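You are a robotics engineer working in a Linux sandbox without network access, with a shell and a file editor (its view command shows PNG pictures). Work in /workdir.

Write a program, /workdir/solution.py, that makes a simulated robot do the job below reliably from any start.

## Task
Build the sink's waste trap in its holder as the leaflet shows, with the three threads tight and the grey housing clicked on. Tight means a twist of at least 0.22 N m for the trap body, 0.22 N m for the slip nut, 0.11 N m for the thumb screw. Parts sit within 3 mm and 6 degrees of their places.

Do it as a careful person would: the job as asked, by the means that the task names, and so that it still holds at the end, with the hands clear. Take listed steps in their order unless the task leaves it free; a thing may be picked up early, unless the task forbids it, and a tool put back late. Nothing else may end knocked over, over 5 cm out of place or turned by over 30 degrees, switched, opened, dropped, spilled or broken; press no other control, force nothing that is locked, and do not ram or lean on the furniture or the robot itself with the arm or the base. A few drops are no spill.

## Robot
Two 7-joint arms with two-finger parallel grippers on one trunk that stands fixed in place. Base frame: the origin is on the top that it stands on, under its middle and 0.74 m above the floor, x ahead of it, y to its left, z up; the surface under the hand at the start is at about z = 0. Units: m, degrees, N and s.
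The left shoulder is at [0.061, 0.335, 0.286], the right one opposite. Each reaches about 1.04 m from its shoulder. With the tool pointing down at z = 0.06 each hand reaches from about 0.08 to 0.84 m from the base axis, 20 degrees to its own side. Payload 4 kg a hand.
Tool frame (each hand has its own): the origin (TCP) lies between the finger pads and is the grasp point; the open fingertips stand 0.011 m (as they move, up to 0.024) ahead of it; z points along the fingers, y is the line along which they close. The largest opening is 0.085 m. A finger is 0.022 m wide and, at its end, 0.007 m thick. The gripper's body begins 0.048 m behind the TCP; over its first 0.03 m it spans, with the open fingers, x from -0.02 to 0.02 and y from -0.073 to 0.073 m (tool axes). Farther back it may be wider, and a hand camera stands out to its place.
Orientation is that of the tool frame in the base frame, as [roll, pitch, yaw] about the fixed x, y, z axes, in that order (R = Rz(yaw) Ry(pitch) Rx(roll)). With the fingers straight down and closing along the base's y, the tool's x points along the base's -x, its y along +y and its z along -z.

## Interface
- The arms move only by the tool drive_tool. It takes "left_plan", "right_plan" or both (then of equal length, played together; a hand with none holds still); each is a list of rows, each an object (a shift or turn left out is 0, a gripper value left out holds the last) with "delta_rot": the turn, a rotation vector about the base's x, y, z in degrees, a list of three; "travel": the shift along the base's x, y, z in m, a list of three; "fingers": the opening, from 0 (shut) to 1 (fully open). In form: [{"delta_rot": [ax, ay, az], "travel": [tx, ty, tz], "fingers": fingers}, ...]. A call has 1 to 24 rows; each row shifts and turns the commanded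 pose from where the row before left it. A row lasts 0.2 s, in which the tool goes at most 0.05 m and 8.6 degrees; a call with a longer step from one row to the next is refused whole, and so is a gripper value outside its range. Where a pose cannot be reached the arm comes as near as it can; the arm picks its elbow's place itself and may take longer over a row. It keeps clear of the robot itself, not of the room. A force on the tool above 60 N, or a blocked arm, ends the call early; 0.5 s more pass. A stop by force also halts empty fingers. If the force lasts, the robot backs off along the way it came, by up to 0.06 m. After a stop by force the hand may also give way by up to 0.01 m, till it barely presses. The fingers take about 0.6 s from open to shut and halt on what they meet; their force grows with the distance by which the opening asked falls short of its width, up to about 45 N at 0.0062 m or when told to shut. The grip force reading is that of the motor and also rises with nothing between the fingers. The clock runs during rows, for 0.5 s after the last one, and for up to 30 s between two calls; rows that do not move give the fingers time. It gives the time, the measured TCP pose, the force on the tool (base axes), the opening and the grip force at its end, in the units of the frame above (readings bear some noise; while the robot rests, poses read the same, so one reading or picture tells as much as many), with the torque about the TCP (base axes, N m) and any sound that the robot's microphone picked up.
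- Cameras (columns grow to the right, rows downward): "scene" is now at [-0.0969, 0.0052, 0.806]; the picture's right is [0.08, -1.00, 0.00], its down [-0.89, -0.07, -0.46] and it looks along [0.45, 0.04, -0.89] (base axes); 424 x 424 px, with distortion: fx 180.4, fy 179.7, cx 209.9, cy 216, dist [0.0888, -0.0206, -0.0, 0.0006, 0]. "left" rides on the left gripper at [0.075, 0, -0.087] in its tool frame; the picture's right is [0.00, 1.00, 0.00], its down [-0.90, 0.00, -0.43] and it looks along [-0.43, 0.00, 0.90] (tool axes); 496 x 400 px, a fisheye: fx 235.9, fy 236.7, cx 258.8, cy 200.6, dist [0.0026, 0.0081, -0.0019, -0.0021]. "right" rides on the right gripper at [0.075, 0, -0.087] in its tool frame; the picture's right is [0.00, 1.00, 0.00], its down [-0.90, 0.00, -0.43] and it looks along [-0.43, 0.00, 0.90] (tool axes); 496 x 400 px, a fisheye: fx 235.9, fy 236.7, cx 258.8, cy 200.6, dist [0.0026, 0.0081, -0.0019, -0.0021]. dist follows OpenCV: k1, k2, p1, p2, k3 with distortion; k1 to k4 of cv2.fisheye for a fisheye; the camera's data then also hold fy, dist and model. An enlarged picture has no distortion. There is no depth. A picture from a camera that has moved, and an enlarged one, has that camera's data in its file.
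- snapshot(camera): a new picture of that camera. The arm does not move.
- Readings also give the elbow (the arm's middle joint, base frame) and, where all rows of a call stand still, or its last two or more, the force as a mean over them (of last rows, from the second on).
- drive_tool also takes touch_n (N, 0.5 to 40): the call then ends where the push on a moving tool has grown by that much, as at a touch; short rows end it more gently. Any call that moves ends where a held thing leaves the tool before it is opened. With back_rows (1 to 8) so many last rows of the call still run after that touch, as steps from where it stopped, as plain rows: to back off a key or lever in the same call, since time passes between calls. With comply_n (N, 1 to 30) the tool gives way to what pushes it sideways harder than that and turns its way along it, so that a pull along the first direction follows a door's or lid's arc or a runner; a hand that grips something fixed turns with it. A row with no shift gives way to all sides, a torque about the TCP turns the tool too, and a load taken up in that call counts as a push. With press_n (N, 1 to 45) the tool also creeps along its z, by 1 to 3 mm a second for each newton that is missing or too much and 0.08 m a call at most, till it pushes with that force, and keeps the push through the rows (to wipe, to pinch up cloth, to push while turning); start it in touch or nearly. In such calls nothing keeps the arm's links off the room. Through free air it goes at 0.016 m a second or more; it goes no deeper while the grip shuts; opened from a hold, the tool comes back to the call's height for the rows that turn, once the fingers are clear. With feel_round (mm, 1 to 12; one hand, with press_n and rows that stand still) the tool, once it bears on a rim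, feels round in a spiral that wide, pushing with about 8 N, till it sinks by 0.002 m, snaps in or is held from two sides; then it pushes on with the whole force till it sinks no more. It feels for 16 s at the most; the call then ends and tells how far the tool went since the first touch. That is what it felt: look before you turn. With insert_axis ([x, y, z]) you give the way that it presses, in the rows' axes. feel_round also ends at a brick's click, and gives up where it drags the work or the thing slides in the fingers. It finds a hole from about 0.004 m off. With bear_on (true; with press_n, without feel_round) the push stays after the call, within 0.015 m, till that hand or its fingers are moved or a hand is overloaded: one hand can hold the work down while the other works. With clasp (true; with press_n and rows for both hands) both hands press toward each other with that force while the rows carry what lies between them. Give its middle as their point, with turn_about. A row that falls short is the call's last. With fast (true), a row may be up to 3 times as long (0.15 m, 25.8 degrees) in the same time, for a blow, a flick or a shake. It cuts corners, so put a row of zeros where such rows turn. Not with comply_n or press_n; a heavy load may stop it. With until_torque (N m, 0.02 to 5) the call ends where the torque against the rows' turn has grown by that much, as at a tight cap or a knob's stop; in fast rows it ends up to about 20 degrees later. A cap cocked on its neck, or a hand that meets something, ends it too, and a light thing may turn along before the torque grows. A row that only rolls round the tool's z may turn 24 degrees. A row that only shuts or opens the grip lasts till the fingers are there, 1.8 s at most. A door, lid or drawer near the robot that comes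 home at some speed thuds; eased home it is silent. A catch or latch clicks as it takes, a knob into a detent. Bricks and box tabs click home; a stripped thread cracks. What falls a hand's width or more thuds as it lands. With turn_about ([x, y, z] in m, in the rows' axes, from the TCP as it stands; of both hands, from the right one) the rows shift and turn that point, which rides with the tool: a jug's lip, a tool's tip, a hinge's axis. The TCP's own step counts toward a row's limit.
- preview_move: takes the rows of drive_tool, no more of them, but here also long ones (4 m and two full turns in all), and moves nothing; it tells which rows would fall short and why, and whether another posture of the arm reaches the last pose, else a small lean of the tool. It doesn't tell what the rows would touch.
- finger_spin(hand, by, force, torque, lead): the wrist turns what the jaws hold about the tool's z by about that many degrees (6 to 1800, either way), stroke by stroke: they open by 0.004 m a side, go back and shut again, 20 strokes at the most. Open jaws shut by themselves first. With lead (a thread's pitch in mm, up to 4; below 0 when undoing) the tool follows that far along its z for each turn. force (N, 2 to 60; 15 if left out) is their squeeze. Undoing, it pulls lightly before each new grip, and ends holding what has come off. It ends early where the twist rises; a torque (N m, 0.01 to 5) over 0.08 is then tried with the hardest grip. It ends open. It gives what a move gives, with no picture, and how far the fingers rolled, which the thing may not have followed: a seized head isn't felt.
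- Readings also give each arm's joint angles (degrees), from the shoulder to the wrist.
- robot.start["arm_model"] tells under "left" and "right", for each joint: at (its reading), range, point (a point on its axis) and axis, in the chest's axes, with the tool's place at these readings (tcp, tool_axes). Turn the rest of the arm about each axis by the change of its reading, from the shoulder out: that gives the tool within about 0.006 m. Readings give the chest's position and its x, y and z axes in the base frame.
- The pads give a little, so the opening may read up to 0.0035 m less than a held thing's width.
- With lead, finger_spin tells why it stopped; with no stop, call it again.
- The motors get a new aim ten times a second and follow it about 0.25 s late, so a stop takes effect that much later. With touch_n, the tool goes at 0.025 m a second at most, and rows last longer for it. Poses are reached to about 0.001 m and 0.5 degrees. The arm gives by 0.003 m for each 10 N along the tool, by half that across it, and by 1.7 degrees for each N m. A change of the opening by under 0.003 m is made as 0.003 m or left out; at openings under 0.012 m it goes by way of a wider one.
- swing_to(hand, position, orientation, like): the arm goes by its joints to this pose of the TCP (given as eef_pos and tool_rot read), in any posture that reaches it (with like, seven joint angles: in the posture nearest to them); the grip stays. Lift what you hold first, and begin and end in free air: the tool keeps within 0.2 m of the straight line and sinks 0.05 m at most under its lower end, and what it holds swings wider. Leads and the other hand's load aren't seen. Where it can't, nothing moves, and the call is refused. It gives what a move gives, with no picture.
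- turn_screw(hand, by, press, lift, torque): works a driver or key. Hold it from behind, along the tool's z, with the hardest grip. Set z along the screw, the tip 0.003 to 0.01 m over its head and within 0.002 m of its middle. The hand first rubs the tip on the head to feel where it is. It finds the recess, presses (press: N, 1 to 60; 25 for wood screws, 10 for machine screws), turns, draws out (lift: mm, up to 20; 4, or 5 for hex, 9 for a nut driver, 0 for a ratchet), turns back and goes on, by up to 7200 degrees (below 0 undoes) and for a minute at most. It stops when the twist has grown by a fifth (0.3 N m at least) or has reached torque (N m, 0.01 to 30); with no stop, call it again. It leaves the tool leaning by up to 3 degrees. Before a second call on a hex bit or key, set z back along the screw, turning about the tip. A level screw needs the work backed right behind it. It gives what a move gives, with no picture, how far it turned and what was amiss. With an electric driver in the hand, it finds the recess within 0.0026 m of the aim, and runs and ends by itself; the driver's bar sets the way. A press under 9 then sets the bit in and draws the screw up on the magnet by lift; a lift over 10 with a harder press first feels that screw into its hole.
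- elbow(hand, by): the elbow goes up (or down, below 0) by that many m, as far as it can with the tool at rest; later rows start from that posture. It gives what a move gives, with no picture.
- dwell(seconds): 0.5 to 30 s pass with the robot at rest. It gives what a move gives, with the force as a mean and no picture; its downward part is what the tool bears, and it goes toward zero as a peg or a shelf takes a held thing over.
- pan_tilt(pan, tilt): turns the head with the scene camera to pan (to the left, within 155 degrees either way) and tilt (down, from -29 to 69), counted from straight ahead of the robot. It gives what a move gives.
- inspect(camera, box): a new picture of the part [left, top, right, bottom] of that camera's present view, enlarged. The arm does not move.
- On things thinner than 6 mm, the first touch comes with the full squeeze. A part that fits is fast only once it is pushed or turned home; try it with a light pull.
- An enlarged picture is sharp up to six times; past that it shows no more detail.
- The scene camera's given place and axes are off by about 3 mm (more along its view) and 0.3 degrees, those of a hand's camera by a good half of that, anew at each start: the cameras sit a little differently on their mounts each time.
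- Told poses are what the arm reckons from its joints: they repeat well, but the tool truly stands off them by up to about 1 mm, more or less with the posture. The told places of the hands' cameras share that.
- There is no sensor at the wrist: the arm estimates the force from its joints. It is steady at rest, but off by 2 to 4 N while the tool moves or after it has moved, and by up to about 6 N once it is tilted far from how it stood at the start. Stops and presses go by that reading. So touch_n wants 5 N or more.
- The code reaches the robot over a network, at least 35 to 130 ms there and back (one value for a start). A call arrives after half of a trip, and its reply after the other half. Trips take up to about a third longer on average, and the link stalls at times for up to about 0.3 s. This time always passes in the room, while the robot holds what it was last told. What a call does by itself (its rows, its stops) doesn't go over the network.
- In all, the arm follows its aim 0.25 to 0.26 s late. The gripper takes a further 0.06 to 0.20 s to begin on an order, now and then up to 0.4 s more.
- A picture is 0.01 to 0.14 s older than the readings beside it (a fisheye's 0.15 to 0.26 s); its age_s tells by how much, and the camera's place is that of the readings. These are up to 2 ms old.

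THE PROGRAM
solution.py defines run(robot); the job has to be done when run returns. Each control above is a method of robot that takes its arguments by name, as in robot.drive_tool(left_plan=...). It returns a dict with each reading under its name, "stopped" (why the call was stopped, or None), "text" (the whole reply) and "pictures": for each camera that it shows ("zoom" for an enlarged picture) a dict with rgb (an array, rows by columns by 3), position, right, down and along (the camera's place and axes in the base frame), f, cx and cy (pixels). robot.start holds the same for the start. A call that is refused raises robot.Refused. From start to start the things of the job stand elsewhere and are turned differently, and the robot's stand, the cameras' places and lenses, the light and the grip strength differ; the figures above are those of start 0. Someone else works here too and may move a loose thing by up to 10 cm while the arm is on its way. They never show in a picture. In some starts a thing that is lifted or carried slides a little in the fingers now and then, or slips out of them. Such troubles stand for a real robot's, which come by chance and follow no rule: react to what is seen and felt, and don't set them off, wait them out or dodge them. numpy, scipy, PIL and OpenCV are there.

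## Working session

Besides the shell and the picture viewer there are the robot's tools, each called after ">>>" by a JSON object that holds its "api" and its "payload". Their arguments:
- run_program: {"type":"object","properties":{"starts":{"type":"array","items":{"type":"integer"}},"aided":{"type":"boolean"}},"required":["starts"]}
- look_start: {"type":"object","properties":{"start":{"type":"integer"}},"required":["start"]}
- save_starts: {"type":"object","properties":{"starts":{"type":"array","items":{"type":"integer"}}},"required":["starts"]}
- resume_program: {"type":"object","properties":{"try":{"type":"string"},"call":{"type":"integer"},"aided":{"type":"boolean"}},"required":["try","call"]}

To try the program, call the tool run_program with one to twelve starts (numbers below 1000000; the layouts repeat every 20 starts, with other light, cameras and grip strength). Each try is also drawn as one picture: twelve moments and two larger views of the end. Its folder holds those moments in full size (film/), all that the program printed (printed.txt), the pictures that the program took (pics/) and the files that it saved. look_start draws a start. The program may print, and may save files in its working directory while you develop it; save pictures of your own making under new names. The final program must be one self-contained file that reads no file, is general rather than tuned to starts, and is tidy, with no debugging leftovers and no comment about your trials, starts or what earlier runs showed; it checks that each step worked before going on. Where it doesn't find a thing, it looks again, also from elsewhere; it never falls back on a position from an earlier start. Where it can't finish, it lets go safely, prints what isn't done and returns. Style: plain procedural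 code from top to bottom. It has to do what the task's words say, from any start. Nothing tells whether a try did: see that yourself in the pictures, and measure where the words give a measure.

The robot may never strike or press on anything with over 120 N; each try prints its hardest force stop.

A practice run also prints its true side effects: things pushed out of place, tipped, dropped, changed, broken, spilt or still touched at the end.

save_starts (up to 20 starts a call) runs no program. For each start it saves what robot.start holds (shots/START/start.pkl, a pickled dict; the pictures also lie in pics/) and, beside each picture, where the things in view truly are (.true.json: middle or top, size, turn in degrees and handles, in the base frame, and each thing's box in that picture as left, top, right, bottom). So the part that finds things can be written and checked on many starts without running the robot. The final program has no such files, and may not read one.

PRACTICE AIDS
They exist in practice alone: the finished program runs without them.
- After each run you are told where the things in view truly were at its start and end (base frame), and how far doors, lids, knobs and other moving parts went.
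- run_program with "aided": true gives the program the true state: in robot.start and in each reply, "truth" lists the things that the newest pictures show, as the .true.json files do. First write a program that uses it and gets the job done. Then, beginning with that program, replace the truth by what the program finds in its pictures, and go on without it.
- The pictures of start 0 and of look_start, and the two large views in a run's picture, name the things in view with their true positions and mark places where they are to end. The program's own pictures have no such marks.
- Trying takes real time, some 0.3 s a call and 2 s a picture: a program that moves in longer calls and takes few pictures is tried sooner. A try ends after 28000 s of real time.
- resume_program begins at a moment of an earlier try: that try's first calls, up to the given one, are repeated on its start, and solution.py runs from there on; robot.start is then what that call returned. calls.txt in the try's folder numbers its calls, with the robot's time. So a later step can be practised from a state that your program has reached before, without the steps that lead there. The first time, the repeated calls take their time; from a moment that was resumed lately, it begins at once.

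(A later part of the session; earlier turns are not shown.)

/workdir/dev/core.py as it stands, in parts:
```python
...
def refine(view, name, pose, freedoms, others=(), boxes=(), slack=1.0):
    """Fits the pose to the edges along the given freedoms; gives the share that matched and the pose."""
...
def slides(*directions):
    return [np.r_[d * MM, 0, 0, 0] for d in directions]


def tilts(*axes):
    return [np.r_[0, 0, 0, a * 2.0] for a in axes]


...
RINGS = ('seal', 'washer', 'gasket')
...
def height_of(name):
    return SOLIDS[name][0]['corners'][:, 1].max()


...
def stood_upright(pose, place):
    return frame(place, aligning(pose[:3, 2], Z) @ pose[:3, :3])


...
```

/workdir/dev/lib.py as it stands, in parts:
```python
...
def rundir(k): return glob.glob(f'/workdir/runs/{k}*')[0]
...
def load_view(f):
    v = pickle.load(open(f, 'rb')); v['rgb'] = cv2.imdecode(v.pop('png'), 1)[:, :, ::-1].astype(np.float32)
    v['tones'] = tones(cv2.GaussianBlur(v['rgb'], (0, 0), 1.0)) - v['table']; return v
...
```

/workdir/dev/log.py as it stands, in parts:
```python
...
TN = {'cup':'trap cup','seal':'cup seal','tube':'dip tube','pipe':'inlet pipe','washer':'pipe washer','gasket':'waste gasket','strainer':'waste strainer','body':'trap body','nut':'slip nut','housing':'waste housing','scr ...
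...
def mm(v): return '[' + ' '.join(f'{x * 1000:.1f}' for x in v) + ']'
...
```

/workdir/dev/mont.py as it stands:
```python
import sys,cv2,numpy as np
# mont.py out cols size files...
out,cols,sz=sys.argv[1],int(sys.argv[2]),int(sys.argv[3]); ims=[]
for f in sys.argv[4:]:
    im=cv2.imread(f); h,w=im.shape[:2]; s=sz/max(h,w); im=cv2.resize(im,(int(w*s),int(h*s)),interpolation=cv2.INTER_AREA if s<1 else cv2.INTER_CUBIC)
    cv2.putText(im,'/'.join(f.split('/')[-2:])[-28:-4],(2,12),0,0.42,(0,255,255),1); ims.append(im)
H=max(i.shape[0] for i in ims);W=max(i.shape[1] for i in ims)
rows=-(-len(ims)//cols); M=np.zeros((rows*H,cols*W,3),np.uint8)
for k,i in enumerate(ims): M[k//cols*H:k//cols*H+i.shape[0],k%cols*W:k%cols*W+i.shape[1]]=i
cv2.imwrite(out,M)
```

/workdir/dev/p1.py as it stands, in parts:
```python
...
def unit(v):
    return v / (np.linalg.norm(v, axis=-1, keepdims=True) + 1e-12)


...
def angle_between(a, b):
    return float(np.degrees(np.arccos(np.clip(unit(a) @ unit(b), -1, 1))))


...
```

```bash
cd /workdir/dev; cat p6.py
```

```text
# ---------------------------------------------------------------- looking closely

GOOD_FIT = 0.35


def close_up(hand, *things, margin=8 * MM):
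    """An enlarged picture of these (name, pose) things from a hand camera."""
    balls = np.vstack([part_balls(name, pose) for name, pose in things])
    view = enlarge(hand, (balls[:, None, :3] + around(0, 5 * MM + margin)).reshape(-1, 3))
    view['tones'] = tones(cv2.GaussianBlur(view['rgb'], (0, 0), 1.0)) - job['lens'][hand]['table']
    view['boxes'] = finger_boxes(hand)
    return view


def neighbours(name, pose):
    """The other things that may hide some of a part."""
    return [(n, p) for n, p in job['poses'].items()
            if n not in (name, 'holder') and norm(middle_of(n, p) - middle_of(name, pose)) < 0.1]


def best_fit(view, name, starts, shifts, freedoms, others):
    """Searches from these poses over these shifts and refines; gives the share that matched and the pose."""
    rough = [best_shift(view, name, start, shifts, 0.8, others, view['boxes']) for start in starts]
    fits = []
    for _, pose in sorted(rough, key=lambda option: -option[0])[:2 + len(starts) // 8]:
        fits.append(refine(view, name, pose, freedoms(name, pose), others, view['boxes'], 1.5))
    return max(fits, key=lambda option: option[0])


def has_colour(view, name, pose, others=()):
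    points = apply(pose, skin_points(view, name, pose))
    points = points[unhidden(points, view['pose'][:3, 3], others, view['boxes'])]
    return len(points) > 3 and sample(likeness(view, COLOURS[name]), project(view, points)).mean() > 0.08


def look_at(hand, name, fallen=False):
    """Measures a loose thing from near by; if it is not where it was, its place is forgotten."""
    pose = job['poses'].pop(name)
    middle, others = middle_of(name, pose), neighbours(name, pose)
    if name in RINGS or fallen:
        starts = [shifted(attitude, middle * [1, 1, 0]) for attitude in attitudes(name)]
    else:
        spins = (-20, -10, 0, 10, 20) if name in YAWS or attitude_of(pose) == 90 else (0,)
        starts = [nudged(pose, np.r_[0, 0, 0, spin * Z], middle) for spin in spins]
    reach = 0.026 if fallen else 0.014
    view = close_up(hand, (name, pose), margin=reach + 2 * MM)
    quality, pose = best_fit(view, name, starts, lattice(X, Y, reach, 1.4 * MM), resting_freedoms, others)
    job['last_seen'][name] = middle
    if quality < GOOD_FIT or not has_colour(view, name, pose, others):
        job['doubts'].append((name, middle))
        raise Setback(f'the {name} is not where it was seen')
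    job['poses'][name] = pose
    return pose


def locate(name):
    """Makes sure of a part's place; one that has got lost is looked at from above, to see how it lies."""
    if name in job['poses']:
        return
    search([name])
    if name in job['handled']:
        hand = look_from_above(middle_of(name, job['poses'][name]), (0.24, 0.3, 0.38, 0.45))
        if hand:
            look_at(hand, name, fallen=True)


def fit_held(view, grip):
    """Measures how a part sits in the fingers, where it may have slid or turned."""
    name, tool = grip['name'], tool_of(grip['hand'])
    pose, (x, y, z) = tool @ grip['held'], tool[:3, :3].T
    if name in RINGS:
        freedoms, shifts = slides(z) + tilts(x, y), np.outer(np.arange(-3, 5) * MM, z)
    else:
        freedoms, shifts = slides(X, Y, Z) + tilts(*pose[:3, :2 + (name == 'body')].T), lattice(x, z, 0.014, 1.2 * MM)
    pads = apply(tool, (tip_reach(grip['width']) - (2 if name in RINGS else 8) * MM) * Z)
    starts = [nudged(pose, np.r_[0, 0, 0, tip * y], pads) for tip in (0, -7, 7, -15, 15, -25, 25)]
    fits = [refine(view, name, pose, freedoms, (), view['boxes'], 1.5),
            best_fit(view, name, starts, shifts, lambda *_: freedoms, ())]
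    quality, pose = fits[fits[1][0] > fits[0][0] + 0.04]
    if quality < GOOD_FIT:
        raise Setback(f'the {name} cannot be made out in the fingers')
    grip['held'] = inverse(tool) @ pose
    return pose


def solve_mount(seen):
    """The camera's offset on its mount and the holder's place that agree best with these views of it."""
    rows, values = [np.eye(8)[:6] / np.array([2.5 * MM] * 3 + [0.005] * 3)[:, None]], [np.zeros(6)]
    for told, point in seen:
        axes, ray = told[:3, :3], unit(told[:3, :3] @ point)
        weight = (np.eye(3) - 0.75 * np.outer(ray, ray)) / (0.2 * MM)
        rows.append(weight @ np.c_[axes, axes @ np.cross(np.eye(3), point).T, -X, -Y])
        values.append(weight @ (height_of('holder') * Z - apply(told, point)))
    best = np.linalg.lstsq(np.vstack(rows), np.concatenate(values), rcond=None)[0]
    return frame(best[:3], turn(np.degrees(best[3:6]))), best[6:]


def calibrate(hand):
    """Finds how a hand's camera really sits, by looking at the holder from several sides."""
    holder, seen = job['poses']['holder'], []
    for yaw, height in ((-120, 0.17), (-120, 0.08), (0, 0.08), (0, 0.17), (120, 0.17), (120, 0.08)):
        tools = [frame(holder[:3, 3] + (height + lift) * Z, downward(yaw + spin))
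                 for lift in (0, 0.04) for spin in (0, 30, -30)]
        if visit([hand], tools):
            view = close_up(hand, ('holder', frame(holder[:3, 3])), margin=0)
            starts = [holder @ frame(axes=about_z(spin)) for spin in (-6, 0, 6)]
            quality, pose = best_fit(view, 'holder', starts, lattice(X, Y, 0.014, 1.4 * MM),
                                     lambda *_: slides(X, Y, Z) + tilts(Z), neighbours('holder', holder))
            if quality > GOOD_FIT:
                seen.append((view['told'], apply(inverse(view['pose']) @ pose, height_of('holder') * Z)))
                holder = frame(pose[:3, 3] * [1, 1, 0], pose[:3, :3])
    if len(seen) < 3:
        raise Setback('the holder cannot be made out from near by')
    job['mount'][hand], place = solve_mount(seen)
    return frame([*place, 0], holder[:3, :3])


def get_bearings():
    """Finds everything, then measures the holder with both hands and corrects the head's view by it."""
    search(['holder'])
    for spot in LOOKOUTS[:2]:
        if missing():
            look_down(spot)
    holders = [calibrate(hand) for hand in HANDS]
    shift = np.mean(holders, 0)[:3, 3] - job['poses']['holder'][:3, 3]
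    eye = job['overview']['pose']
    for name, pose in job['poses'].items():
        if judged(job['overview'], name, pose)[0] > 0.56:
            job['poses'][name] = shifted(pose, shift)
    job['poses']['holder'] = frame(np.mean(holders, 0)[:3, 3], about_z(wrap(heading(holders[0][:3, 0]), 60)))
    job['mount']['scene'] = frame(shift @ job['head_axes'])
    job['overview'].update(pose=shifted(eye, shift), table=job['overview']['table'] + shift)
    job['clutter'] = clutter_in(job['overview'])


# ---------------------------------------------------------------- taking and putting down

def creep(hand, pose, touch=8, step=5 * MM):
    """Goes slowly to a pose; gives how far short of it a touch stopped the hand."""
    stopped = move(hand, pose, step, touch_n=touch)
    if hand in job['load'] and not holding(hand):
        raise Setback(f"the {job['load'][hand]['name']} has slipped out")
    return norm(pose[:3, 3] - tool_of(hand)[:3, 3]) if stopped else 0.0


def holding(hand):
    width = job['load'][hand]['width']
    return max(width - 5 * MM, 3 * MM) < width_of(hand) < width + 6 * MM


def reach_in(hand, tool):
    """Brings open fingers down around a part."""
    if creep(hand, backed(tool, 5 * MM), touch=10):
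        raise Setback('something is in the way of the fingers')
    settle(hand, backed(tool, 4 * MM), 0.5 * MM)
    if creep(hand, tool, touch=7, step=2 * MM) > 2.5 * MM:
        raise Setback('something is under the fingertips')


def squeeze(grip):
    set_fingers(grip['hand'], max(grip['width'] - 0.01, 0))


def approach(grip):
    """Takes the open hand to a part, measures the part, and gives the tool's pose for the grip."""
    hand, name = grip['hand'], grip['name']
    planned = job['poses'][name] @ inverse(grip['held'])
    set_fingers(hand, opening_for(grip['width']))
    travel(hand, grip['joints'], backed(planned))
    pose = look_in_trap(hand, name) if in_trap(name) else look_at(hand, name)
    if attitude_of(pose) == 90:
        return pose @ inverse(grip['held'])
    options = [tool for tool, _ in grips_on(name, pose, heading(-planned[2, [2, 0]]))]
    return min(options, key=lambda tool: norm(tool[:3, :3] - planned[:3, :3]))


def pick_up(grip):
    hand, name = grip['hand'], grip['name']
    tool = approach(grip)
    job['handled'].add(name)
    reach_in(hand, tool)
    squeeze(grip)
    tool, pose = tool_of(hand), job['poses'].pop(name)
    if name in RINGS:
        # The pinch levels the ring and draws it up against the outer finger.
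        middle = apply(tool, tip_reach(grip['width']) * Z + (width_of(hand) / 2 - radius_of(name) - 0.3 * MM) * Y)
        pose = frame([*middle[:2], max(wall_point(name, pose, tool[:3, :3])[2], middle[2] - 2 * MM)])
    job['load'][hand] = dict(grip, held=inverse(tool) @ pose)
    if not holding(hand):
        raise Setback(f'the fingers did not get hold of the {name}')
    lift_clear(hand)
    if not holding(hand):
        raise Setback(f'the {name} has slipped out')


def lift_clear(hand):
    """Lifts a held part out of whatever it may be in, and goes on along the way that the hand came."""
    grip = job['load'][hand]
    balls = part_balls(grip['name'], tool_of(hand) @ grip['held'])
    posts = obstacles()[len(fixed_posts()):]
    below = np.hypot(*(posts[:, :2] - balls[:, :2].mean(0)).T) < posts[:, 2] + 0.005
    rise = max(posts[below, 4].max(initial=0) + 6 * MM - (balls[:, 2] - balls[:, 3]).min(), 0)
    away = backed(tool_of(hand), max(0.02, 0.06 - rise))
    if move(hand, shifted(tool_of(hand), rise * Z), 0.008) or move(hand, shifted(away, rise * Z), 0.012, rest=2):
        raise Setback(f"the {grip['name']} could not be lifted")


def let_go(hand, rise=APPROACH):
    """Opens the fingers and backs off; the part is taken to stay where it was held."""
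    grip = job['load'].pop(hand)
    pose = job['poses'][grip['name']] = tool_of(hand) @ grip['held']
    job['last_seen'][grip['name']] = pose[:3, 3]
    set_fingers(hand, opening_for(grip['width']))
    move(hand, backed(tool_of(hand), rise), 0.012, rest=3)


def stood_upright(pose, place):
    return frame(place, aligning(pose[:3, 2], Z) @ pose[:3, :3])


def put_down(hand):
    """Puts a held part on a free spot of the table, or the screw in its block."""
    grip = job['load'][hand]
    name = grip['name']
    if name == 'screw':
        locate('block')
    room, target, joints = plan_put_down(grip, tool_of(hand)[:3, 3] * [1, 1, 0])
    if room < 1.5 * MM:
        raise Setback(f'there is no room to put the {name} down')
    in_block = name == 'screw' and attitude_of(target) == 0
    travel(hand, joints, shifted(target, (0.05 if in_block else 0.04) * Z) @ inverse(grip['held']))
    if in_block:
        target = frame(look_at(hand, 'block')[:3, 3] + SCREW_IN_BLOCK * Z, target[:3, :3])
    pose = fit_held(close_up(hand, (name, tool_of(hand) @ grip['held']), margin=0.014), grip)
    if attitude_of(target) == 0:
        target = stood_upright(pose, target[:3, 3])
    else:
        target = on_table(name, aligning(pose[:3, 2], target[:3, 2]) @ pose[:3, :3], middle_of(name, target) * [1, 1, 0])
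    tool = target @ inverse(grip['held'])
    settle(hand, shifted(tool, (0.02 if in_block else 0.012) * Z), step=0.008)
    short = creep(hand, shifted(tool, -3 * MM * Z), touch=6, step=2 * MM)
    if in_block and short > 8 * MM:
        feel_for_hole(hand)
        short = creep(hand, shifted(tool_of(hand), (tool[2, 3] - tool_of(hand)[2, 3] - 3 * MM) * Z), 6, 2 * MM)
    if short > 8 * MM:
        raise Setback(f'something is in the way under the {name}')
    let_go(hand)
    pose = job['poses'][name]
    job['poses'][name] = stood_upright(pose, [*pose[:2, 3], target[2, 3]]) if attitude_of(target) == 0 else \
        on_table(name, aligning(pose[:3, 2], pose[:3, 2] * [1, 1, 0]) @ pose[:3, :3], middle_of(name, pose) * [1, 1, 0])
    look_at(hand, name)


def feel_for_hole(hand):
    drive(hand, [{}] * 3, press_n=8, feel_round=4, insert_axis=[0, 0, -1])


def regrip(name):
    """Takes a part and puts it down in a better way; if it is boxed in, a neighbour is moved instead."""
    place = job['poses'][name][:3, 3]
    loose = [n for n in ORDER if n in job['poses'] and n not in RINGS and not in_trap(n)]
    for candidate in sorted({name, *loose}, key=lambda n: norm(job['poses'][n][:3, 3] - place)):
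        grip = plan_regrip(candidate, obstacles(candidate)) if norm(job['poses'][candidate][:3, 3] - place) < 0.15 else None
        if grip:
            pick_up(grip)
            return put_down(grip['hand'])
    job['doubts'].append((name, middle_of(name, job['poses'].pop(name))))
    raise Setback(f'no hand can get at the {name}')


def fetch(name):
    """Gets a part into a hand, upright and held from above; gives the grip."""
    for _ in range(5):
        for hand, grip in list(job['load'].items()):
            if grip['name'] == name and lean_of(grip['held']) < 28:
                return grip
            put_down(hand)
        locate(name)
        grips = direct_grips(name, job['poses'][name], obstacles(name, *(job['built'] if in_trap(name) else ())))
        if grips:
            pick_up(grips[0])
        else:
            regrip(name)
    raise Setback(f'the {name} could not be taken from above')


def withdraw():
    """After a setback, takes the hands out of the work; a part that is still held stays in its hand."""
    for hand in sorted(HANDS, key=lambda h: h == job['steadying']):
        tool = tool_of(hand)
        try:
            if hand in job['load'] and not holding(hand):
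                grip = job['load'].pop(hand)
                job['last_seen'][grip['name']] = (tool @ grip['held'])[:3, 3]
            if hand in job['load']:
                if gap_to_posts(placed(tool, tool_balls(hand)), obstacles()) < 0.01 or tool[2, 3] < 0.1:
                    lift_clear(hand)
            elif hand == job['steadying']:
                release_housing()
            elif tool[2, 3] < 0.3:
                set_fingers(hand, min(width_of(hand) + 0.008 * (job['now'][hand + '_gripper_force'] > 5), 0.085))
                creep(hand, backed(tool, 0.06), touch=15)
        except Setback as trouble:
            print(f'While backing off: {trouble}.')
```

```bash
cd /workdir/dev; cat p7.py; cat log.py
```

```text
# ---------------------------------------------------------------- building

# Heights of each part's lower end above the table, in mm: where it first meets the trap, where it
# may be let go, the highest at which it counts as put in, and its seat; then the part that guides it.
STEPS = {'cup': (23, 15, 14, 12, 'holder'), 'seal': (74, 74.5, 68, 57.3, 'cup'),
         'tube': (74, 41, 39.5, 37, 'cup'), 'body': (74, 69.5, 69.5, 61, 'cup'),
         'pipe': (143, 101, 99.5, 97, 'body'), 'washer': (193, 193.5, 185, 143, 'pipe'),
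         'nut': (193, 150, 149.5, 129, 'pipe'), 'housing': (193, 179, 178.5, 175, 'pipe'),
         'gasket': (221, 221.5, 219.6, 217.4, 'housing'), 'strainer': (222, 219, 215, 213, 'housing'),
         'screw': (216, 209, 208, 200, 'strainer')}
# Pitch in mm, the twist to tighten to and the least twist that counts as tight.
THREADS = {'body': (2, 0.45, 0.22), 'nut': (2, 0.42, 0.22), 'screw': (1, 0.2, 0.11)}
ATTEMPTS = 8


def step_of(name):
    *heights, guide = STEPS[name]
    return dict(zip(('meets', 'release', 'put', 'seat'), np.array(heights) * MM), guide=guide)


def on_axis(height, axes=np.eye(3)):
    return frame(job['poses']['holder'][:3, 3] + height * Z, axes)


def near_axis(place, within):
    return 'holder' in job['poses'] and norm((place - job['poses']['holder'][:3, 3])[:2]) < within


def in_trap(name):
    return name in STEPS and name in job['poses'] and near_axis(job['poses'][name][:3, 3], 0.012)


def put_in(name):
    pose = job['poses'].get(name)
    return in_trap(name) and high_side(name, pose) < step_of(name)['put'] and (name in RINGS or pose[2, 2] > 0.99)


def poses_in_trap(name):
    """The poses that a part may have on the trap; a ring may also hang by one side."""
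    step = step_of(name)
    centre = job['poses'][step['guide']][:3, 3] * [1, 1, 0]
    heights = np.arange(step['seat'] - 2 * MM, step['meets'] + 6 * MM, 3 * MM)
    if name == 'body':
        return [frame(centre + z * Z, about_z(yaw)) for z in heights[::2] for yaw in range(0, 360, 15)]
    hanging = [turn(about_z(yaw)[:, 1], 17) for yaw in range(0, 360, 30)] * (name in RINGS)
    sag = radius_of(name) * np.sin(np.radians(17))
    return ([frame(centre + z * Z) for z in heights]
            + [frame(centre + (step['meets'] - sag) * Z - 2 * MM * axes[:, 2] * [1, 1, 0], axes) for axes in hanging])


def look_in_trap(hand, name):
    """Measures a part on the trap, at whatever height it sits; if it is not there, its place is forgotten."""
    job['poses'].pop(name, None)
    starts, others = poses_in_trap(name), [(n, job['poses'][n]) for n in job['built']]
    view = close_up(hand, *[(name, start) for start in starts[::3] + starts[-1:]], margin=5 * MM)
    starts = [start for start in starts if has_colour(view, name, start, others)]
    shifts = np.vstack([lattice(X, Y, 2.3 * MM, 0.75 * MM) + z * MM * Z for z in (-1, 0, 1)])
    freedoms = slides(X, Y, Z) + (tilts(X, Y) if name in RINGS else tilts(Z) if name == 'body' else [])
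    if starts:
        quality, pose = best_fit(view, name, starts, shifts, lambda *_: freedoms, others)
        if quality > GOOD_FIT and near_axis(pose[:3, 3], 8 * MM):
            job['poses'][name] = pose
            return pose
    raise Setback(f'the {name} is not to be seen on the trap')


def stand_over_trap(name):
    """Takes an empty hand to where it can see this part on the trap."""
    top = step_of(name)['meets'] + height_of(name)
    tools = [on_axis(top + lift, downward(yaw)) for lift in (0.06, 0.1) for yaw in range(0, 360, 45)]
    hand = visit(sorted(HANDS, key=lambda h: norm((tool_of(h) - tools[0])[:3, 3])), tools)
    if not hand:
        raise Setback('no hand can get over the trap')
    return hand


def line_up(grip):
    """Brings a held part to just above the trap, by a picture that shows both."""
    hand, name = grip['hand'], grip['name']
    meets, put = step_of(name)['meets'], step_of(name)['put']
    guide = step_of(name)['guide']
    top = max(job['poses'][n][2, 3] + height_of(n) for n in ['holder', *job['built']])
    if name == 'body':
        yaws = heading(job['poses']['holder'][:3, 0]) - 71.5 + np.array([0, *np.outer(range(30, 180, 30), (1, -1)).ravel()])
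    else:
        yaws = heading((tool_of(hand) @ grip['held'])[:3, 0]) + wrap(np.arange(0, 360, 30))
    low = meets if name in RINGS else put
    rise = top + 0.025 - low
    room, target, joints = put_down_option(grip, [on_axis(low, about_z(yaw)) for yaw in yaws],
                                           obstacles('holder', *job['built']), rise, 0.012)
    if room < 1.5 * MM:
        raise Setback('there is no room for the hand at the trap')
    travel(hand, joints, shifted(target, rise * Z) @ inverse(grip['held']))
    pose = fit_held(close_up(hand, (name, tool_of(hand) @ grip['held']), margin=0.014), grip)
    place = job['poses'][guide][:2, 3]
    for gap in (0.012, 0.012, 0.012):
        tool = stood_upright(pose, [*place, meets + gap]) @ inverse(grip['held'])
        if creep(hand, shifted(tool, (tool_of(hand)[2, 3] - tool[2, 3]) * Z)) or creep(hand, tool):
            raise Setback(f'the {name} touched something on its way in')
        drive(hand, [{}] * 3)
        view = close_up(hand, (name, tool_of(hand) @ grip['held']), (guide, job['poses'][guide]), margin=3 * MM)
        before = grip['held']
        pose = fit_held(view, grip)
        others = [(name, pose), *[(n, job['poses'][n]) for n in job['built'] if n != guide]]
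        quality, seen = refine(view, guide, job['poses'][guide], slides(X, Y), others, view['boxes'], 1.5)
        if quality > GOOD_FIT and near_axis(seen[:3, 3], 4 * MM):
            place = seen[:2, 3]
        if norm((before - grip['held'])[:3] * [0.03, 0.03, 0.03, 1]) < 2 * MM:
            break
    settle(hand, stood_upright(pose, [*place, meets + 4 * MM]) @ inverse(grip['held']), step=0.004)


def height_held(grip):
    return (tool_of(grip['hand']) @ grip['held'])[2, 3]


def lower(grip, height):
    """Lowers a held part straight down until it touches or is at this height."""
    hand = grip['hand']
    creep(hand, shifted(tool_of(hand), (height - height_held(grip)) * Z), touch=6, step=2 * MM)
    return height_held(grip)


def find_hexagon(grip):
    """Turns the cup on the holder's rim under a light push until its foot drops in."""
    hand = grip['hand']
    way = -np.sign(joints_of(hand)[6]) * -SIDE[hand] or 1
    for _ in range(10):
        if height_held(grip) < step_of('cup')['meets'] - 2.2 * MM:
            return
        foot = (tool_of(hand) @ grip['held'])[:3, 3] - tool_of(hand)[:3, 3]
        drive(hand, [{'delta_rot': [0, 0, 1.4 * way]}] * 5, press_n=7, insert_axis=[0, 0, -1], turn_about=foot.tolist())


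def set_in(grip):
    """Puts a held part on the trap, as far as it goes by itself, and lets go of it."""
    hand, name, step = grip['hand'], grip['name'], step_of(grip['name'])
    line_up(grip)
    if name in RINGS:
        tips = apply(tool_of(hand), tip_reach(grip['width']) * Z)
        creep(hand, shifted(tool_of(hand), (step['release'] - tips[2]) * Z), touch=6, step=MM)
    elif lower(grip, step['seat'] - 2 * MM) > step['release']:
        find_hexagon(grip) if name == 'cup' else feel_for_hole(hand)
        if lower(grip, step['seat'] - 2 * MM) > step['release']:
            raise Setback(f'the {name} does not go in')
    let_go(hand, 0.05)
    look_in_trap(hand, name)


def grip_in_trap(name, hands=HANDS):
    """Brings open fingers around a part on the trap, from straight above; gives the grip."""
    posts = obstacles(name, 'holder', *job['built'])
    grips = grip_options(name, job['poses'][name], (0,), posts, hands)
    if not grips:
        raise Setback(f'no hand can get at the {name} on the trap')
    near = [grip for grip in grips if norm(tool_of(grip['hand'])[:3, 3] - job['poses'][name][:3, 3]) < 0.25]
    grip = max(near or grips, key=lambda g: min(g['room'], 0.012) - 3e-5 * abs(g['joints'][6]))
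    reach_in(grip['hand'], approach(grip))
    return grip


def hold_housing():
    """One hand takes the housing from the side, so that it does not turn with the screw."""
    options = []
    balls, posts = gripper_balls(0.068), obstacles(*ORDER[ORDER.index('pipe'):])
    for hand in HANDS:
        for yaw in range(0, 360, 10):
            tool = pinch(job['poses']['housing'][:3, 3] + 5 * MM * Z, 0.04, downward(yaw, 89))
            outside = shifted(tool, -0.08 * tool[:3, 2])
            room, joints = posture(hand, [outside, tool], balls, posts)
            options.append((room - 0.005 * abs(tool[0, 2]), hand, joints, outside, tool))
    room, hand, joints, outside, tool = max(options, key=lambda option: option[0])
    if room < 0:
        raise Setback('no hand can hold the housing')
    set_fingers(hand, 0.068)
    travel(hand, joints, outside)
    job['steadying'] = hand
    pose = job['poses']['housing']
    view = close_up(hand, ('housing', pose))
    quality, seen = refine(view, 'housing', pose, slides(X, Y), neighbours('housing', pose), view['boxes'], 1.5)
    tool = shifted(tool, (seen - pose)[:3, 3] * (quality > GOOD_FIT))
    if creep(hand, tool, touch=10) > 3 * MM:
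        raise Setback('something is in the way beside the housing')
    settle(hand, tool)
    set_fingers(hand, 0.03)
    if abs(width_of(hand) - 0.039) > 4 * MM:
        raise Setback('the fingers did not get hold of the housing')


def release_housing():
    hand = job['steadying']
    set_fingers(hand, 0.068)
    tool = tool_of(hand)
    inside = 0.08 + (tool[:3, 3] - job['poses']['housing'][:3, 3]) @ tool[:3, 2]
    move(hand, shifted(tool, -max(inside, 0) * tool[:3, 2]), 0.012)
    job['steadying'] = None


def tighten(name):
    """Spins a threaded part down until the twist says that it is tight, and checks its height."""
    pitch, torque, _ = THREADS[name]
    if name == 'screw':
        hold_housing()
    grip = grip_in_trap(name, [hand for hand in HANDS if hand != job['steadying']])
    hand, centre, tight = grip['hand'], tool_of(grip['hand'])[:2, 3], 0
    lowest = tool_of(hand)[2, 3] - job['poses'][name][2, 3] + step_of(name)['seat']
    for _ in range(9):
        reply = act('finger_spin', hand=hand, by=90 if tight else 720, force=20, torque=torque, lead=pitch)
        tool = tool_of(hand)
        if reply['stopped'] and 'torque asked' not in reply['stopped']:
            raise Setback(f"the {name} could not be turned: {reply['stopped']}")
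        tight = tight + 1 if reply['stopped'] else 0
        if tight == 2:
            break
        settle(hand, frame([*centre, max(tool[2, 3], lowest)], aligning(tool[:3, 2], -Z) @ tool[:3, :3]))
    set_fingers(hand, opening_for(grip['width']))
    move(hand, backed(tool_of(hand), 0.06), 0.012, rest=3)
    height = look_in_trap(hand, name)[2, 3]
    if job['steadying']:
        park(hand)
        release_housing()
    if tight < 2 or height > step_of(name)['seat'] + 2.5 * MM:
        raise Setback(f'the {name} is not tight yet')


def click_housing():
    """Pushes the housing straight down on the pipe until it is heard to click."""
    grip = grip_in_trap('housing')
    hand, heard = grip['hand'], None
    squeeze(grip)
    for push in (15, 22, 30, 38):
        heard = drive(hand, [{}] * 6, press_n=push, insert_axis=[0, 0, -1]).get('heard')
        if heard:
            break
    set_fingers(hand, opening_for(grip['width']))
    move(hand, backed(tool_of(hand), 0.05), 0.012, rest=3)
    height = look_in_trap(hand, 'housing')[2, 3]
    job['pushes'] += 1
    if height > step_of('housing')['seat'] + 2 * MM or not (heard or job['pushes'] > 1):
        raise Setback('the housing has not clicked on')


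def clear_site(names):
    """Moves the loose parts that the growing trap would shut in."""
    for name in names:
        if name in job['poses'] and not job['load'] and name not in job['cleared'] and shut_in(name):
            regrip(name)
        job['cleared'].add(name)


def install(name):
    if name in ('cup', 'body'):
        clear_site(['body'] if name == 'cup' else ORDER[ORDER.index('pipe'):])
    if name in missing() and name in job['handled']:
        with suppress(Setback):
            look_in_trap(stand_over_trap(name), name)
    if not put_in(name):
        set_in(fetch(name))
    if not put_in(name):
        raise Setback(f'the {name} sits too high')
    if name in THREADS:
        tighten(name)
    elif name == 'housing':
        click_housing()
    if name in RINGS:
        job['poses'][name] = frame([*job['poses'][step_of(name)['guide']][:2, 3], step_of(name)['seat']])
    job['built'].append(name)


def persist(step, *arguments):
    """Does a step, and after each setback backs off and tries again."""
    for job['setbacks'] in range(ATTEMPTS):
        try:
            step(*arguments)
            return True
        except Setback as trouble:
            print(f'Setback: {trouble}.')
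            withdraw()
    return False


def begin(robot):
    job.update(robot=robot, now=robot.start, mount={camera: np.eye(4) for camera in (*HANDS, 'scene')}, lens={},
               poses={}, clutter=np.zeros((0, 5)), rail=np.zeros((0, 5)), load={}, steadying=None, built=[],
               handled=set(), cleared=set(), doubts=[], last_seen={}, pushes=0,
               setbacks=0, chance=np.random.default_rng(0))
    for hand in HANDS:
        lens = job['lens'][hand] = view_of(robot.start['pictures'][hand], hand)
        lens['on_tool'] = inverse(tool_of(hand)) @ lens['told']
        tone = tones(lens['rgb']).reshape(-1, 3)
        lens['table'] = np.median(tone[(tone[:, 1] > 0.03) & (tone[:, 2] > 0.12)], 0)


def clear_the_view():
    """Draws both hands back from over the work and swings them aside."""
    rows = [{'travel': [-0.03, 0, 0.03]}] * 3
    act('drive_tool', left_plan=rows, right_plan=rows)
    for hand in HANDS:
        swing_along(hand, PARKED)


def leave_off():
    """Puts down what is still held and takes the hands aside."""
    for hand in list(job['load']):
        put_down(hand)
    for hand in HANDS:
        park(hand)


def run(robot):
    begin(robot)
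    if persist(clear_the_view) and persist(get_bearings):
        for name in ORDER:
            if not persist(install, name):
                break
    persist(leave_off)
    left = [name for name in ORDER if name not in job['built']]
    print('Not done: ' + ', '.join(left) + '.' if left else 'The trap is built, tight and clicked on.')


# ======== development logging
import pickle, time, os, traceback
np.set_printoptions(precision=4, suppress=True, linewidth=200)
TN = {'cup':'trap cup','seal':'cup seal','tube':'dip tube','pipe':'inlet pipe','washer':'pipe washer','gasket':'waste gasket','strainer':'waste strainer','body':'trap body','nut':'slip nut','housing':'waste housing','screw':'thumb screw','block':'screw block'}
L = {'n': 0, 'truth': {}, 'file': None, 'depth': 0, 'cpu': time.process_time(), 'k': 0}
def log(*a):
    if L['file'] is None: L['file'] = open('log.txt', 'w')
    print(f"{L['n']:4d} {job['now'].get('t', 0):7.1f} " + '  ' * L['depth'] + ' '.join(str(x) for x in a), file=L['file'], flush=True)
def mm(v): return '[' + ' '.join(f'{x * 1000:.1f}' for x in v) + ']'
def ps(p): return f"{mm(p[:3, 3])} tilt {angle_between(p[:3, 2], Z):.1f} yaw {heading(p[:3, 0]):.0f}"
def tr(name, pose=None):
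    t = L['truth'].get(TN.get(name))
    if not t or t[0] < L['n']: return ''
    t = t[1]
    d = '' if pose is None else ' err ' + mm(middle_of(name, pose) - t['centre'])
    return f"| TRUE {mm(t['centre'])} tilt {t['tilt']} yaw {t['yaw']} z {mm(t['foot_top_z'])}{d}"
_act = act
def act(name, **arguments):
    cpu = time.process_time() - L['cpu']
    try: r = _act(name, **arguments)
    except Setback as e:
        log('REFUSED', name, e); raise
    L['n'] += 1; L['cpu'] = time.process_time()
    for t in r.get('truth') or []: L['truth'][t['name']] = (L['n'], t)
    hand = arguments.get('hand') or ('left' if 'left_plan' in arguments else 'right' if 'right_plan' in arguments else None)
    opts = {k: (np.round(v, 3).tolist() if isinstance(v, list) else v) for k, v in arguments.items() if k not in ('left_plan', 'right_plan', 'hand', 'position', 'orientation', 'like')}
    rows = arguments.get('left_plan') or arguments.get('right_plan')
    s = f". {name[:6]} {(hand or '-')[0]} " + (f"{len(rows)}r " if rows else '') + (f"f={rows[0]['fingers'] * 85:.1f} " if rows and 'fingers' in rows[0] else '') + (str(opts) if opts else '')
    if hand: s += f" -> {mm(r[hand + '_eef_pos'])} F{np.round(r[hand + '_wrist_force'], 1)} w{r[hand + '_gripper_width'] * 1000:.1f} j7 {r[hand + '_joint angles'][6]:.0f}"
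    if r.get('stopped'): s += f" STOP {r['stopped']}"
    if r.get('heard'): s += f" HEARD {r['heard']}"
    extra = [l for l in r.get('text', '').split('\n') if l and not l.startswith(('t:', 'left', 'right', 'chest', 'head', 'stopped', 'heard'))]
    if name in ('finger_spin',) or 'feel_round' in arguments or 'until_torque' in arguments: s += f" M{r[hand + '_moment']} {extra}"
    if cpu > 1.5: s += f' cpu {cpu:.1f}'
    log(s)
    return r
def picture(tag, view, items):
    L['k'] += 1
    name = f"v{L['n']:04d}_{tag}"
    im = np.ascontiguousarray(view['rgb'][:, :, ::-1]).astype(np.uint8)
    meta = {k: x for k, x in view.items() if isinstance(k, str) and k not in ('rgb', 'tones', *SHADES)}
    meta.update(png=cv2.imencode('.png', im)[1], items=items, table=job['lens'][view['camera']]['table'], tool=tool_of(view['camera']), width=width_of(view['camera']), truth={k: t for k, (n, t) in L['truth'].items() if n == L['n']}, poses=dict(job['poses']), built=list(job['built']))
    pickle.dump(meta, open(name + '.pkl', 'wb'))
    for n, pose, others in items:
        p, w = visible_edges(view, n, pose, others, view['boxes'], 2.5 * MM)
        for u in project(view, apply(pose, p)): cv2.circle(im, tuple(int(round(x * 8)) for x in u), 7, (0, 255, 0), -1, cv2.LINE_AA, 3)
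    cv2.putText(im, name, (4, 16), 0, 0.55, (0, 0, 255), 2)
    cv2.imwrite(name + '.jpg', im)
_best_fit = best_fit
def best_fit(view, name, starts, shifts, freedoms, others):
    q, pose = _best_fit(view, name, starts, shifts, freedoms, others)
    if not L.get('held'): log(f'fit {name} q={q:.2f}', ps(pose), tr(name, pose))
    if not L.get('held'): picture(name, view, [(name, pose, others)])
    return q, pose
_has_colour = has_colour
def has_colour(view, name, pose, others=()):
    points = apply(pose, skin_points(view, name, pose))
    points = points[unhidden(points, view['pose'][:3, 3], others, view['boxes'])]
    L.setdefault('col', []).append(round(float(sample(likeness(view, COLOURS[name]), project(view, points)).mean()), 2) if len(points) > 3 else -1)
    return _has_colour(view, name, pose, others)
_fit_held = fit_held
def fit_held(view, grip):
    before = tool_of(grip['hand']) @ grip['held']
    pose = before
    try:
        L['held'] = True; pose = _fit_held(view, grip)
        q = refine(view, grip['name'], pose, slides(Z), (), view['boxes'], 0.5)[0]
        log(f"held {grip['name']} q={q:.2f}", ps(pose), 'moved', mm(pose[:3, 3] - before[:3, 3]), tr(grip['name'], pose))
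        return pose
    finally:
        L['held'] = False; picture('held_' + grip['name'], view, [(grip['name'], pose, ())])
def traced(fn, show=lambda *a: '', result=lambda r: ''):
    def wrapper(*a, **k):
        log(f'> {fn.__name__}', show(*a))
        L['depth'] += 1; L['col'] = []
        try: r = fn(*a, **k)
        except Setback as e:
            log(f'!! {fn.__name__}: {e}', L['col'][:30] or ''); raise
        finally: L['depth'] -= 1
        if result(r): log(f'< {fn.__name__}', result(r), ('colour ' + str(L['col'][:30])) if L['col'] and fn.__name__.startswith('look') else '')
        return r
    return wrapper
def gs(g): return f"{g['name']} {g['hand']} lean {lean_of(g['held']):.0f} w {g['width'] * 1000:.1f} room {g['room'] * 1000:.1f}"
def strs(*a): return ' '.join(gs(x) if isinstance(x, dict) and 'held' in x else x if isinstance(x, str) else '' for x in a)
for _n in 'survey look_down get_bearings pick_up put_down regrip withdraw line_up find_hexagon set_in settle_ring grip_in_trap hold_housing release_housing tighten click_housing leave_off let_go stand_over_trap'.split():
    if _n in globals(): globals()[_n] = traced(globals()[_n], strs)
look_at = traced(look_at, strs, ps); look_in_trap = traced(look_in_trap, strs, ps)
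calibrate = traced(calibrate, strs, lambda r: ps(r) + ' mounts ' + ' '.join(mm(job['mount'][h][:3, 3]) + str(Rotation.from_matrix(job['mount'][h][:3, :3]).as_rotvec(degrees=True).round(2)) for h in HANDS))
lower = traced(lower, strs, lambda r: f'{r * 1000:.1f}')
_identify = identify
def identify(view):
    before = set(job['poses']); _identify(view)
    for n in job['poses']:
        if n not in before: log('found', n, ps(job['poses'][n]))
    log('missing', missing())
_install = traced(install, strs)
def slim(v): return {k: x for k, x in v.items() if isinstance(k, str)} if isinstance(v, dict) else v
def install(name):
    state = {k: v for k, v in job.items() if k not in ('robot', 'now', 'overview')}
    state['now'] = {k: v for k, v in job['now'].items() if k != 'pictures'}
    if L.get('ov') is not job['overview']:
        L['ov'] = job['overview']; L['ovf'] = os.path.abspath(f"overview_{L['n']}.pkl")
        pickle.dump({k: (x.astype(np.float16) if getattr(x, 'ndim', 0) > 1 and x.size > 1000 and x.dtype.kind == 'f' and k != 'table' else x) for k, x in slim(job['overview']).items() if k not in SHADES and k != 'table'} | {'corner': job['overview']['table'][0, 0]}, open(L['ovf'], 'wb'))
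    pickle.dump((L['n'], name, state, os.path.basename(L['ovf'])), open(f"job_{L['n']:04d}_{name}.pkl", 'wb'))
    return _install(name)
def restore(path):
    n, name, state, ovf = pickle.load(open(path, 'rb'))
    job.update(setbacks=0, chance=np.random.default_rng(0)); job.update(state); L['n'] = n
    ov = pickle.load(open(os.path.join(os.path.dirname(path), ovf), 'rb'))
    ov = {k: (x.astype(np.float32) if getattr(x, 'dtype', None) == np.float16 else x) for k, x in ov.items()}
    h, w = ov['shown'].shape; c = ov.pop('corner')
    ov['table'] = np.dstack([*np.meshgrid(c[0] - CELL * np.arange(h), c[1] - CELL * np.arange(w), indexing='ij'), np.zeros((h, w))])
    job['overview'] = ov
    return name
_run = run
def run(robot):
    t0 = time.time()
    try:
        if robot.start['t'] > 0:
            job['robot'] = robot
            import glob
            folder = open('/workdir/dev/resume.txt').read().strip()
            files = [f for f in sorted(glob.glob(folder + '/job_*.pkl')) if abs(pickle.load(open(f, 'rb'))[2]['now']['t'] - robot.start['t']) < 1e9]
            f = min(files, key=lambda f: abs(pickle.load(open(f, 'rb'))[2]['now']['t'] - robot.start['t']))
            first = restore(f); job['now'] = {**job['now'], **robot.start}; log('resumed', f)
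            for name in ORDER[ORDER.index(first):]:
                if not persist(install, name): break
            persist(leave_off); print('built', job['built'])
        else: _run(robot)
    except Exception:
        log(traceback.format_exc()); print(traceback.format_exc()[-600:])
    log('end; real', round(time.time() - t0), 'cpu', round(time.process_time()))
```

```bash
cd /workdir/dev; cat lib.py ed.py lg.sh; ls ../runs/040*/ | grep -E "v05(68|93|94)"; python mont.py /tmp/m.png 3 500 ../runs/040*/v0568_block.jpg ../runs/040*/v0593_block.jpg ../runs/040*/v0594_held_screw.jpg
```

```text
import sys, glob, pickle, os, time
os.chdir('/tmp')
src = ''.join(open(f).read() for f in sorted(glob.glob('/workdir/dev/p[0-9].py')))
exec(compile(src, 'prog', 'exec'))
np.set_printoptions(precision=4, suppress=True, linewidth=200)
_l = open('/workdir/dev/log.py').read()
exec(_l[_l.index('TN = '):_l.index('L = {')]); L = {}
exec(_l[_l.index('def mm('):_l.index('def tr(')]); exec(_l[_l.index('def restore('):_l.index('_run = run')])
def rundir(k): return glob.glob(f'/workdir/runs/{k}*')[0]
def load_job(k, n=0):
    fs = sorted(glob.glob(rundir(k) + '/job_*.pkl')); f = [f for f in fs if int(os.path.basename(f)[4:8]) <= n] or fs[:1]
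    return restore(f[-1])
def load_view(f):
    v = pickle.load(open(f, 'rb')); v['rgb'] = cv2.imdecode(v.pop('png'), 1)[:, :, ::-1].astype(np.float32)
    v['tones'] = tones(cv2.GaussianBlur(v['rgb'], (0, 0), 1.0)) - v['table']; return v
def overlay(view, items, scale=1):
    im = cv2.resize(np.ascontiguousarray(view['rgb'][:, :, ::-1]).astype(np.uint8), None, fx=scale, fy=scale, interpolation=cv2.INTER_CUBIC)
    for name, pose, others, boxes in items:
        p, w = visible_edges(view, name, pose, others, boxes, 2 * MM)
        for u in (project(view, apply(pose, p)) + .5) * scale - .5: cv2.circle(im, tuple(int(round(x * 8)) for x in u), 6, (0, 255, 0), -1, cv2.LINE_AA, 3)
    return im
def sub(f, a, b, n=1):
    s = open('/workdir/dev/' + f).read()
    assert s.count(a) >= 1, (f, a[:60])
    assert n == 0 or s.count(a) == n, (f, a[:60], s.count(a))
    open('/workdir/dev/' + f, 'w').write(s.replace(a, b))
def cut(f, start, end, new):
    s = open('/workdir/dev/' + f).read()
    assert s.count(start) == 1, (f, start, s.count(start))
    i = s.index(start); k = s.index(end, i + len(start)) if end else len(s)
    open('/workdir/dev/' + f, 'w').write(s[:i] + new + s[k:])
#!/bin/bash
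# lg.sh run from to [all]   -> log lines between call numbers
f=$(ls -d /workdir/runs/$1 2>/dev/null || ls -d /workdir/runs/$1*)/log.txt
awk -v a=$2 -v b=$3 '($1+0>=a && $1+0<=b) || $1 !~ /^[0-9]+$/' $f | if [ -z "$4" ]; then grep -v '^ *[0-9]* *[0-9.]* *\. \|^ *[0-9]* *[0-9.]* *fit [a-z]* .*XXX' ; else cat; fi | sed 's/  */ /g; s/colour \(\[[^]]\{0,40\}\).*/col \1/' | cut -c1-${W:-190}
v0568_block.jpg
v0568_block.pkl
v0593_block.jpg
v0593_block.pkl
v0594_held_screw.jpg
v0594_held_screw.pkl
```

View /tmp/m.png

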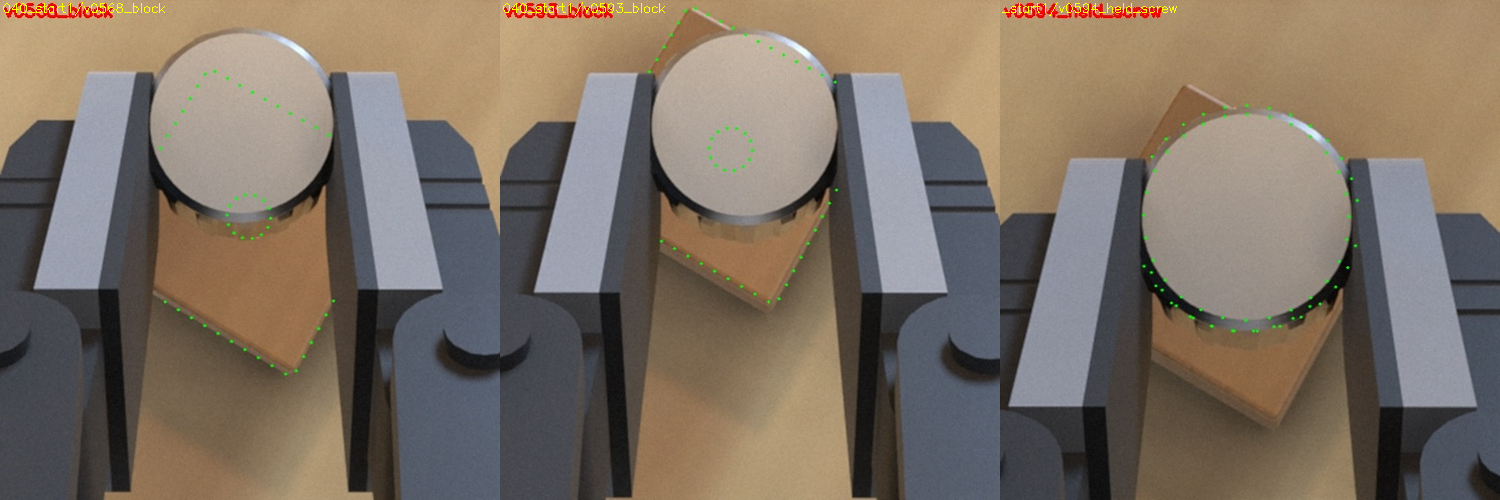

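```bash
cd /workdir/dev; cat > /tmp/a.py <<'E'
import sys; sys.path.insert(0,'/workdir/dev')
from lib import *
for f in sorted(glob.glob(rundir('040')+'/v*_held_*.pkl')+glob.glob('/workdir/runs/039_start2/v*_held_*.pkl')):
    v=load_view(f); name,pose,_=v['items'][0]
    if name in RINGS: continue
    t=v['truth'].get(TN[name]); 
    if not t or t['tilt']>2: continue
    c=np.array(t['centre']); up=stood_upright(pose,[0,0,0]); up[:3,3]=c-height_of(name)/2*Z
    ray=unit(c-v['pose'][:3,3]); y=v['tool'][:3,1]
    q1,p1=refine(v,name,up,slides(unit(np.cross(ray,y)),y),(),v['boxes'],1.5)
    q2,p2=refine(v,name,up,slides(X,Y,Z)+tilts(*up[:3,:2+(name=='body')].T),(),v['boxes'],1.5)
    q3=refine(v,name,pose,slides(Z),(),v['boxes'],.5)[0]
    print(f[-30:],'view %.0f'%angle_between(ray,-Z),'q %.2f %.2f %.2f'%(q1,q2,q3),mm(p1[:3,3]-up[:3,3]),mm(p2[:3,3]-up[:3,3]),'tilt %.1f'%angle_between(p2[:3,2],Z), t['tilt'])
E
OMP_NUM_THREADS=1 python /tmp/a.py
```

```text
/039_start2/v0076_held_cup.pkl view 37 q 0.68 0.71 0.71 [0.7 0.0 0.1] [0.6 -0.8 0.1] tilt 0.8 0
/039_start2/v0080_held_cup.pkl view 38 q 0.70 0.71 0.71 [0.2 0.1 0.1] [0.1 -0.2 0.2] tilt 0.3 1
039_start2/v0214_held_tube.pkl view 31 q 0.78 0.80 0.80 [0.2 0.6 -0.1] [0.5 0.7 -0.3] tilt 0.4 0
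039_start2/v0218_held_tube.pkl view 31 q 0.79 0.80 0.80 [-0.0 0.5 -0.2] [-0.2 0.4 -0.2] tilt 0.3 0
039_start2/v0243_held_pipe.pkl view 32 q 0.63 0.82 0.82 [0.7 0.3 0.3] [0.5 0.9 0.5] tilt 0.7 1
039_start2/v0276_held_body.pkl view 25 q 0.04 0.08 0.77 [1.5 1.6 0.0] [3.4 8.1 2.2] tilt 9.3 0
039_start2/v0305_held_body.pkl view 24 q 0.13 0.19 0.70 [-0.4 4.0 1.7] [3.5 3.4 -3.0] tilt 3.2 0
039_start2/v0309_held_body.pkl view 25 q 0.24 0.31 0.74 [-1.0 2.5 1.2] [1.3 -2.1 -3.0] tilt 5.8 1
039_start2/v0364_held_pipe.pkl view 32 q 0.80 0.84 0.84 [-0.0 0.5 -0.2] [-0.2 0.7 0.5] tilt 0.2 0
039_start2/v0368_held_pipe.pkl view 32 q 0.82 0.83 0.83 [0.0 0.5 -0.1] [-0.3 0.5 -0.1] tilt 0.3 0
/039_start2/v0473_held_nut.pkl view 38 q 0.50 0.76 0.76 [0.6 0.6 -0.2] [0.0 1.6 0.9] tilt 0.6 0
/039_start2/v0477_held_nut.pkl view 38 q 0.67 0.75 0.75 [0.1 1.1 -0.7] [-0.2 1.6 0.0] tilt 0.3 0
_start2/v0533_held_housing.pkl view 17 q 0.81 0.82 0.82 [-0.1 1.0 -0.2] [0.1 1.0 -0.0] tilt 0.4 0
start2/v0609_held_strainer.pkl view 35 q 0.79 0.85 0.85 [0.6 0.1 0.2] [0.9 0.3 -0.3] tilt 1.3 1
start2/v0613_held_strainer.pkl view 36 q 0.85 0.87 0.87 [0.6 -0.1 0.0] [0.7 0.3 -0.5] tilt 0.3 0
39_start2/v0641_held_screw.pkl view 86 q 0.71 0.72 0.72 [0.2 0.4 -0.3] [-0.7 0.8 -0.4] tilt 0.8 1
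39_start2/v0661_held_screw.pkl view 33 q 0.84 0.84 0.84 [0.3 0.9 0.0] [0.5 0.9 -0.3] tilt 0.1 0
39_start2/v0665_held_screw.pkl view 33 q 0.86 0.86 0.86 [-0.1 1.0 -0.2] [-0.2 1.1 -0.1] tilt 0.1 0
/040_start1/v0379_held_nut.pkl view 35 q 0.69 0.73 0.73 [-0.8 -0.1 0.4] [-0.6 -0.3 0.8] tilt 0.4 0
/040_start1/v0383_held_nut.pkl view 35 q 0.74 0.75 0.75 [-0.5 0.2 0.4] [-0.3 0.1 0.6] tilt 0.1 0
_start1/v0428_held_housing.pkl view 46 q 0.82 0.82 0.82 [-0.5 -0.2 0.5] [-0.7 -0.2 0.6] tilt 0.2 0
_start1/v0432_held_housing.pkl view 46 q 0.80 0.82 0.82 [-0.4 -0.0 0.4] [-0.5 -0.1 0.1] tilt 0.3 0
start1/v0535_held_strainer.pkl view 36 q 0.86 0.87 0.87 [-0.1 -0.7 0.0] [-0.3 -0.6 0.3] tilt 0.2 0
start1/v0539_held_strainer.pkl view 36 q 0.87 0.87 0.87 [0.1 -0.5 0.1] [0.2 -0.5 0.1] tilt 0.2 0
40_start1/v0594_held_screw.pkl view 10 q 0.82 0.86 0.85 [-1.1 0.4 0.2] [-4.8 4.5 -0.9] tilt 7.5 1
40_start1/v0618_held_screw.pkl view 31 q 0.80 0.82 0.82 [-0.4 -0.2 0.1] [-1.0 0.4 -0.9] tilt 0.3 0
40_start1/v0622_held_screw.pkl view 31 q 0.81 0.82 0.83 [-0.4 -0.3 0.0] [-0.8 0.1 -0.7] tilt 0.3 0
```

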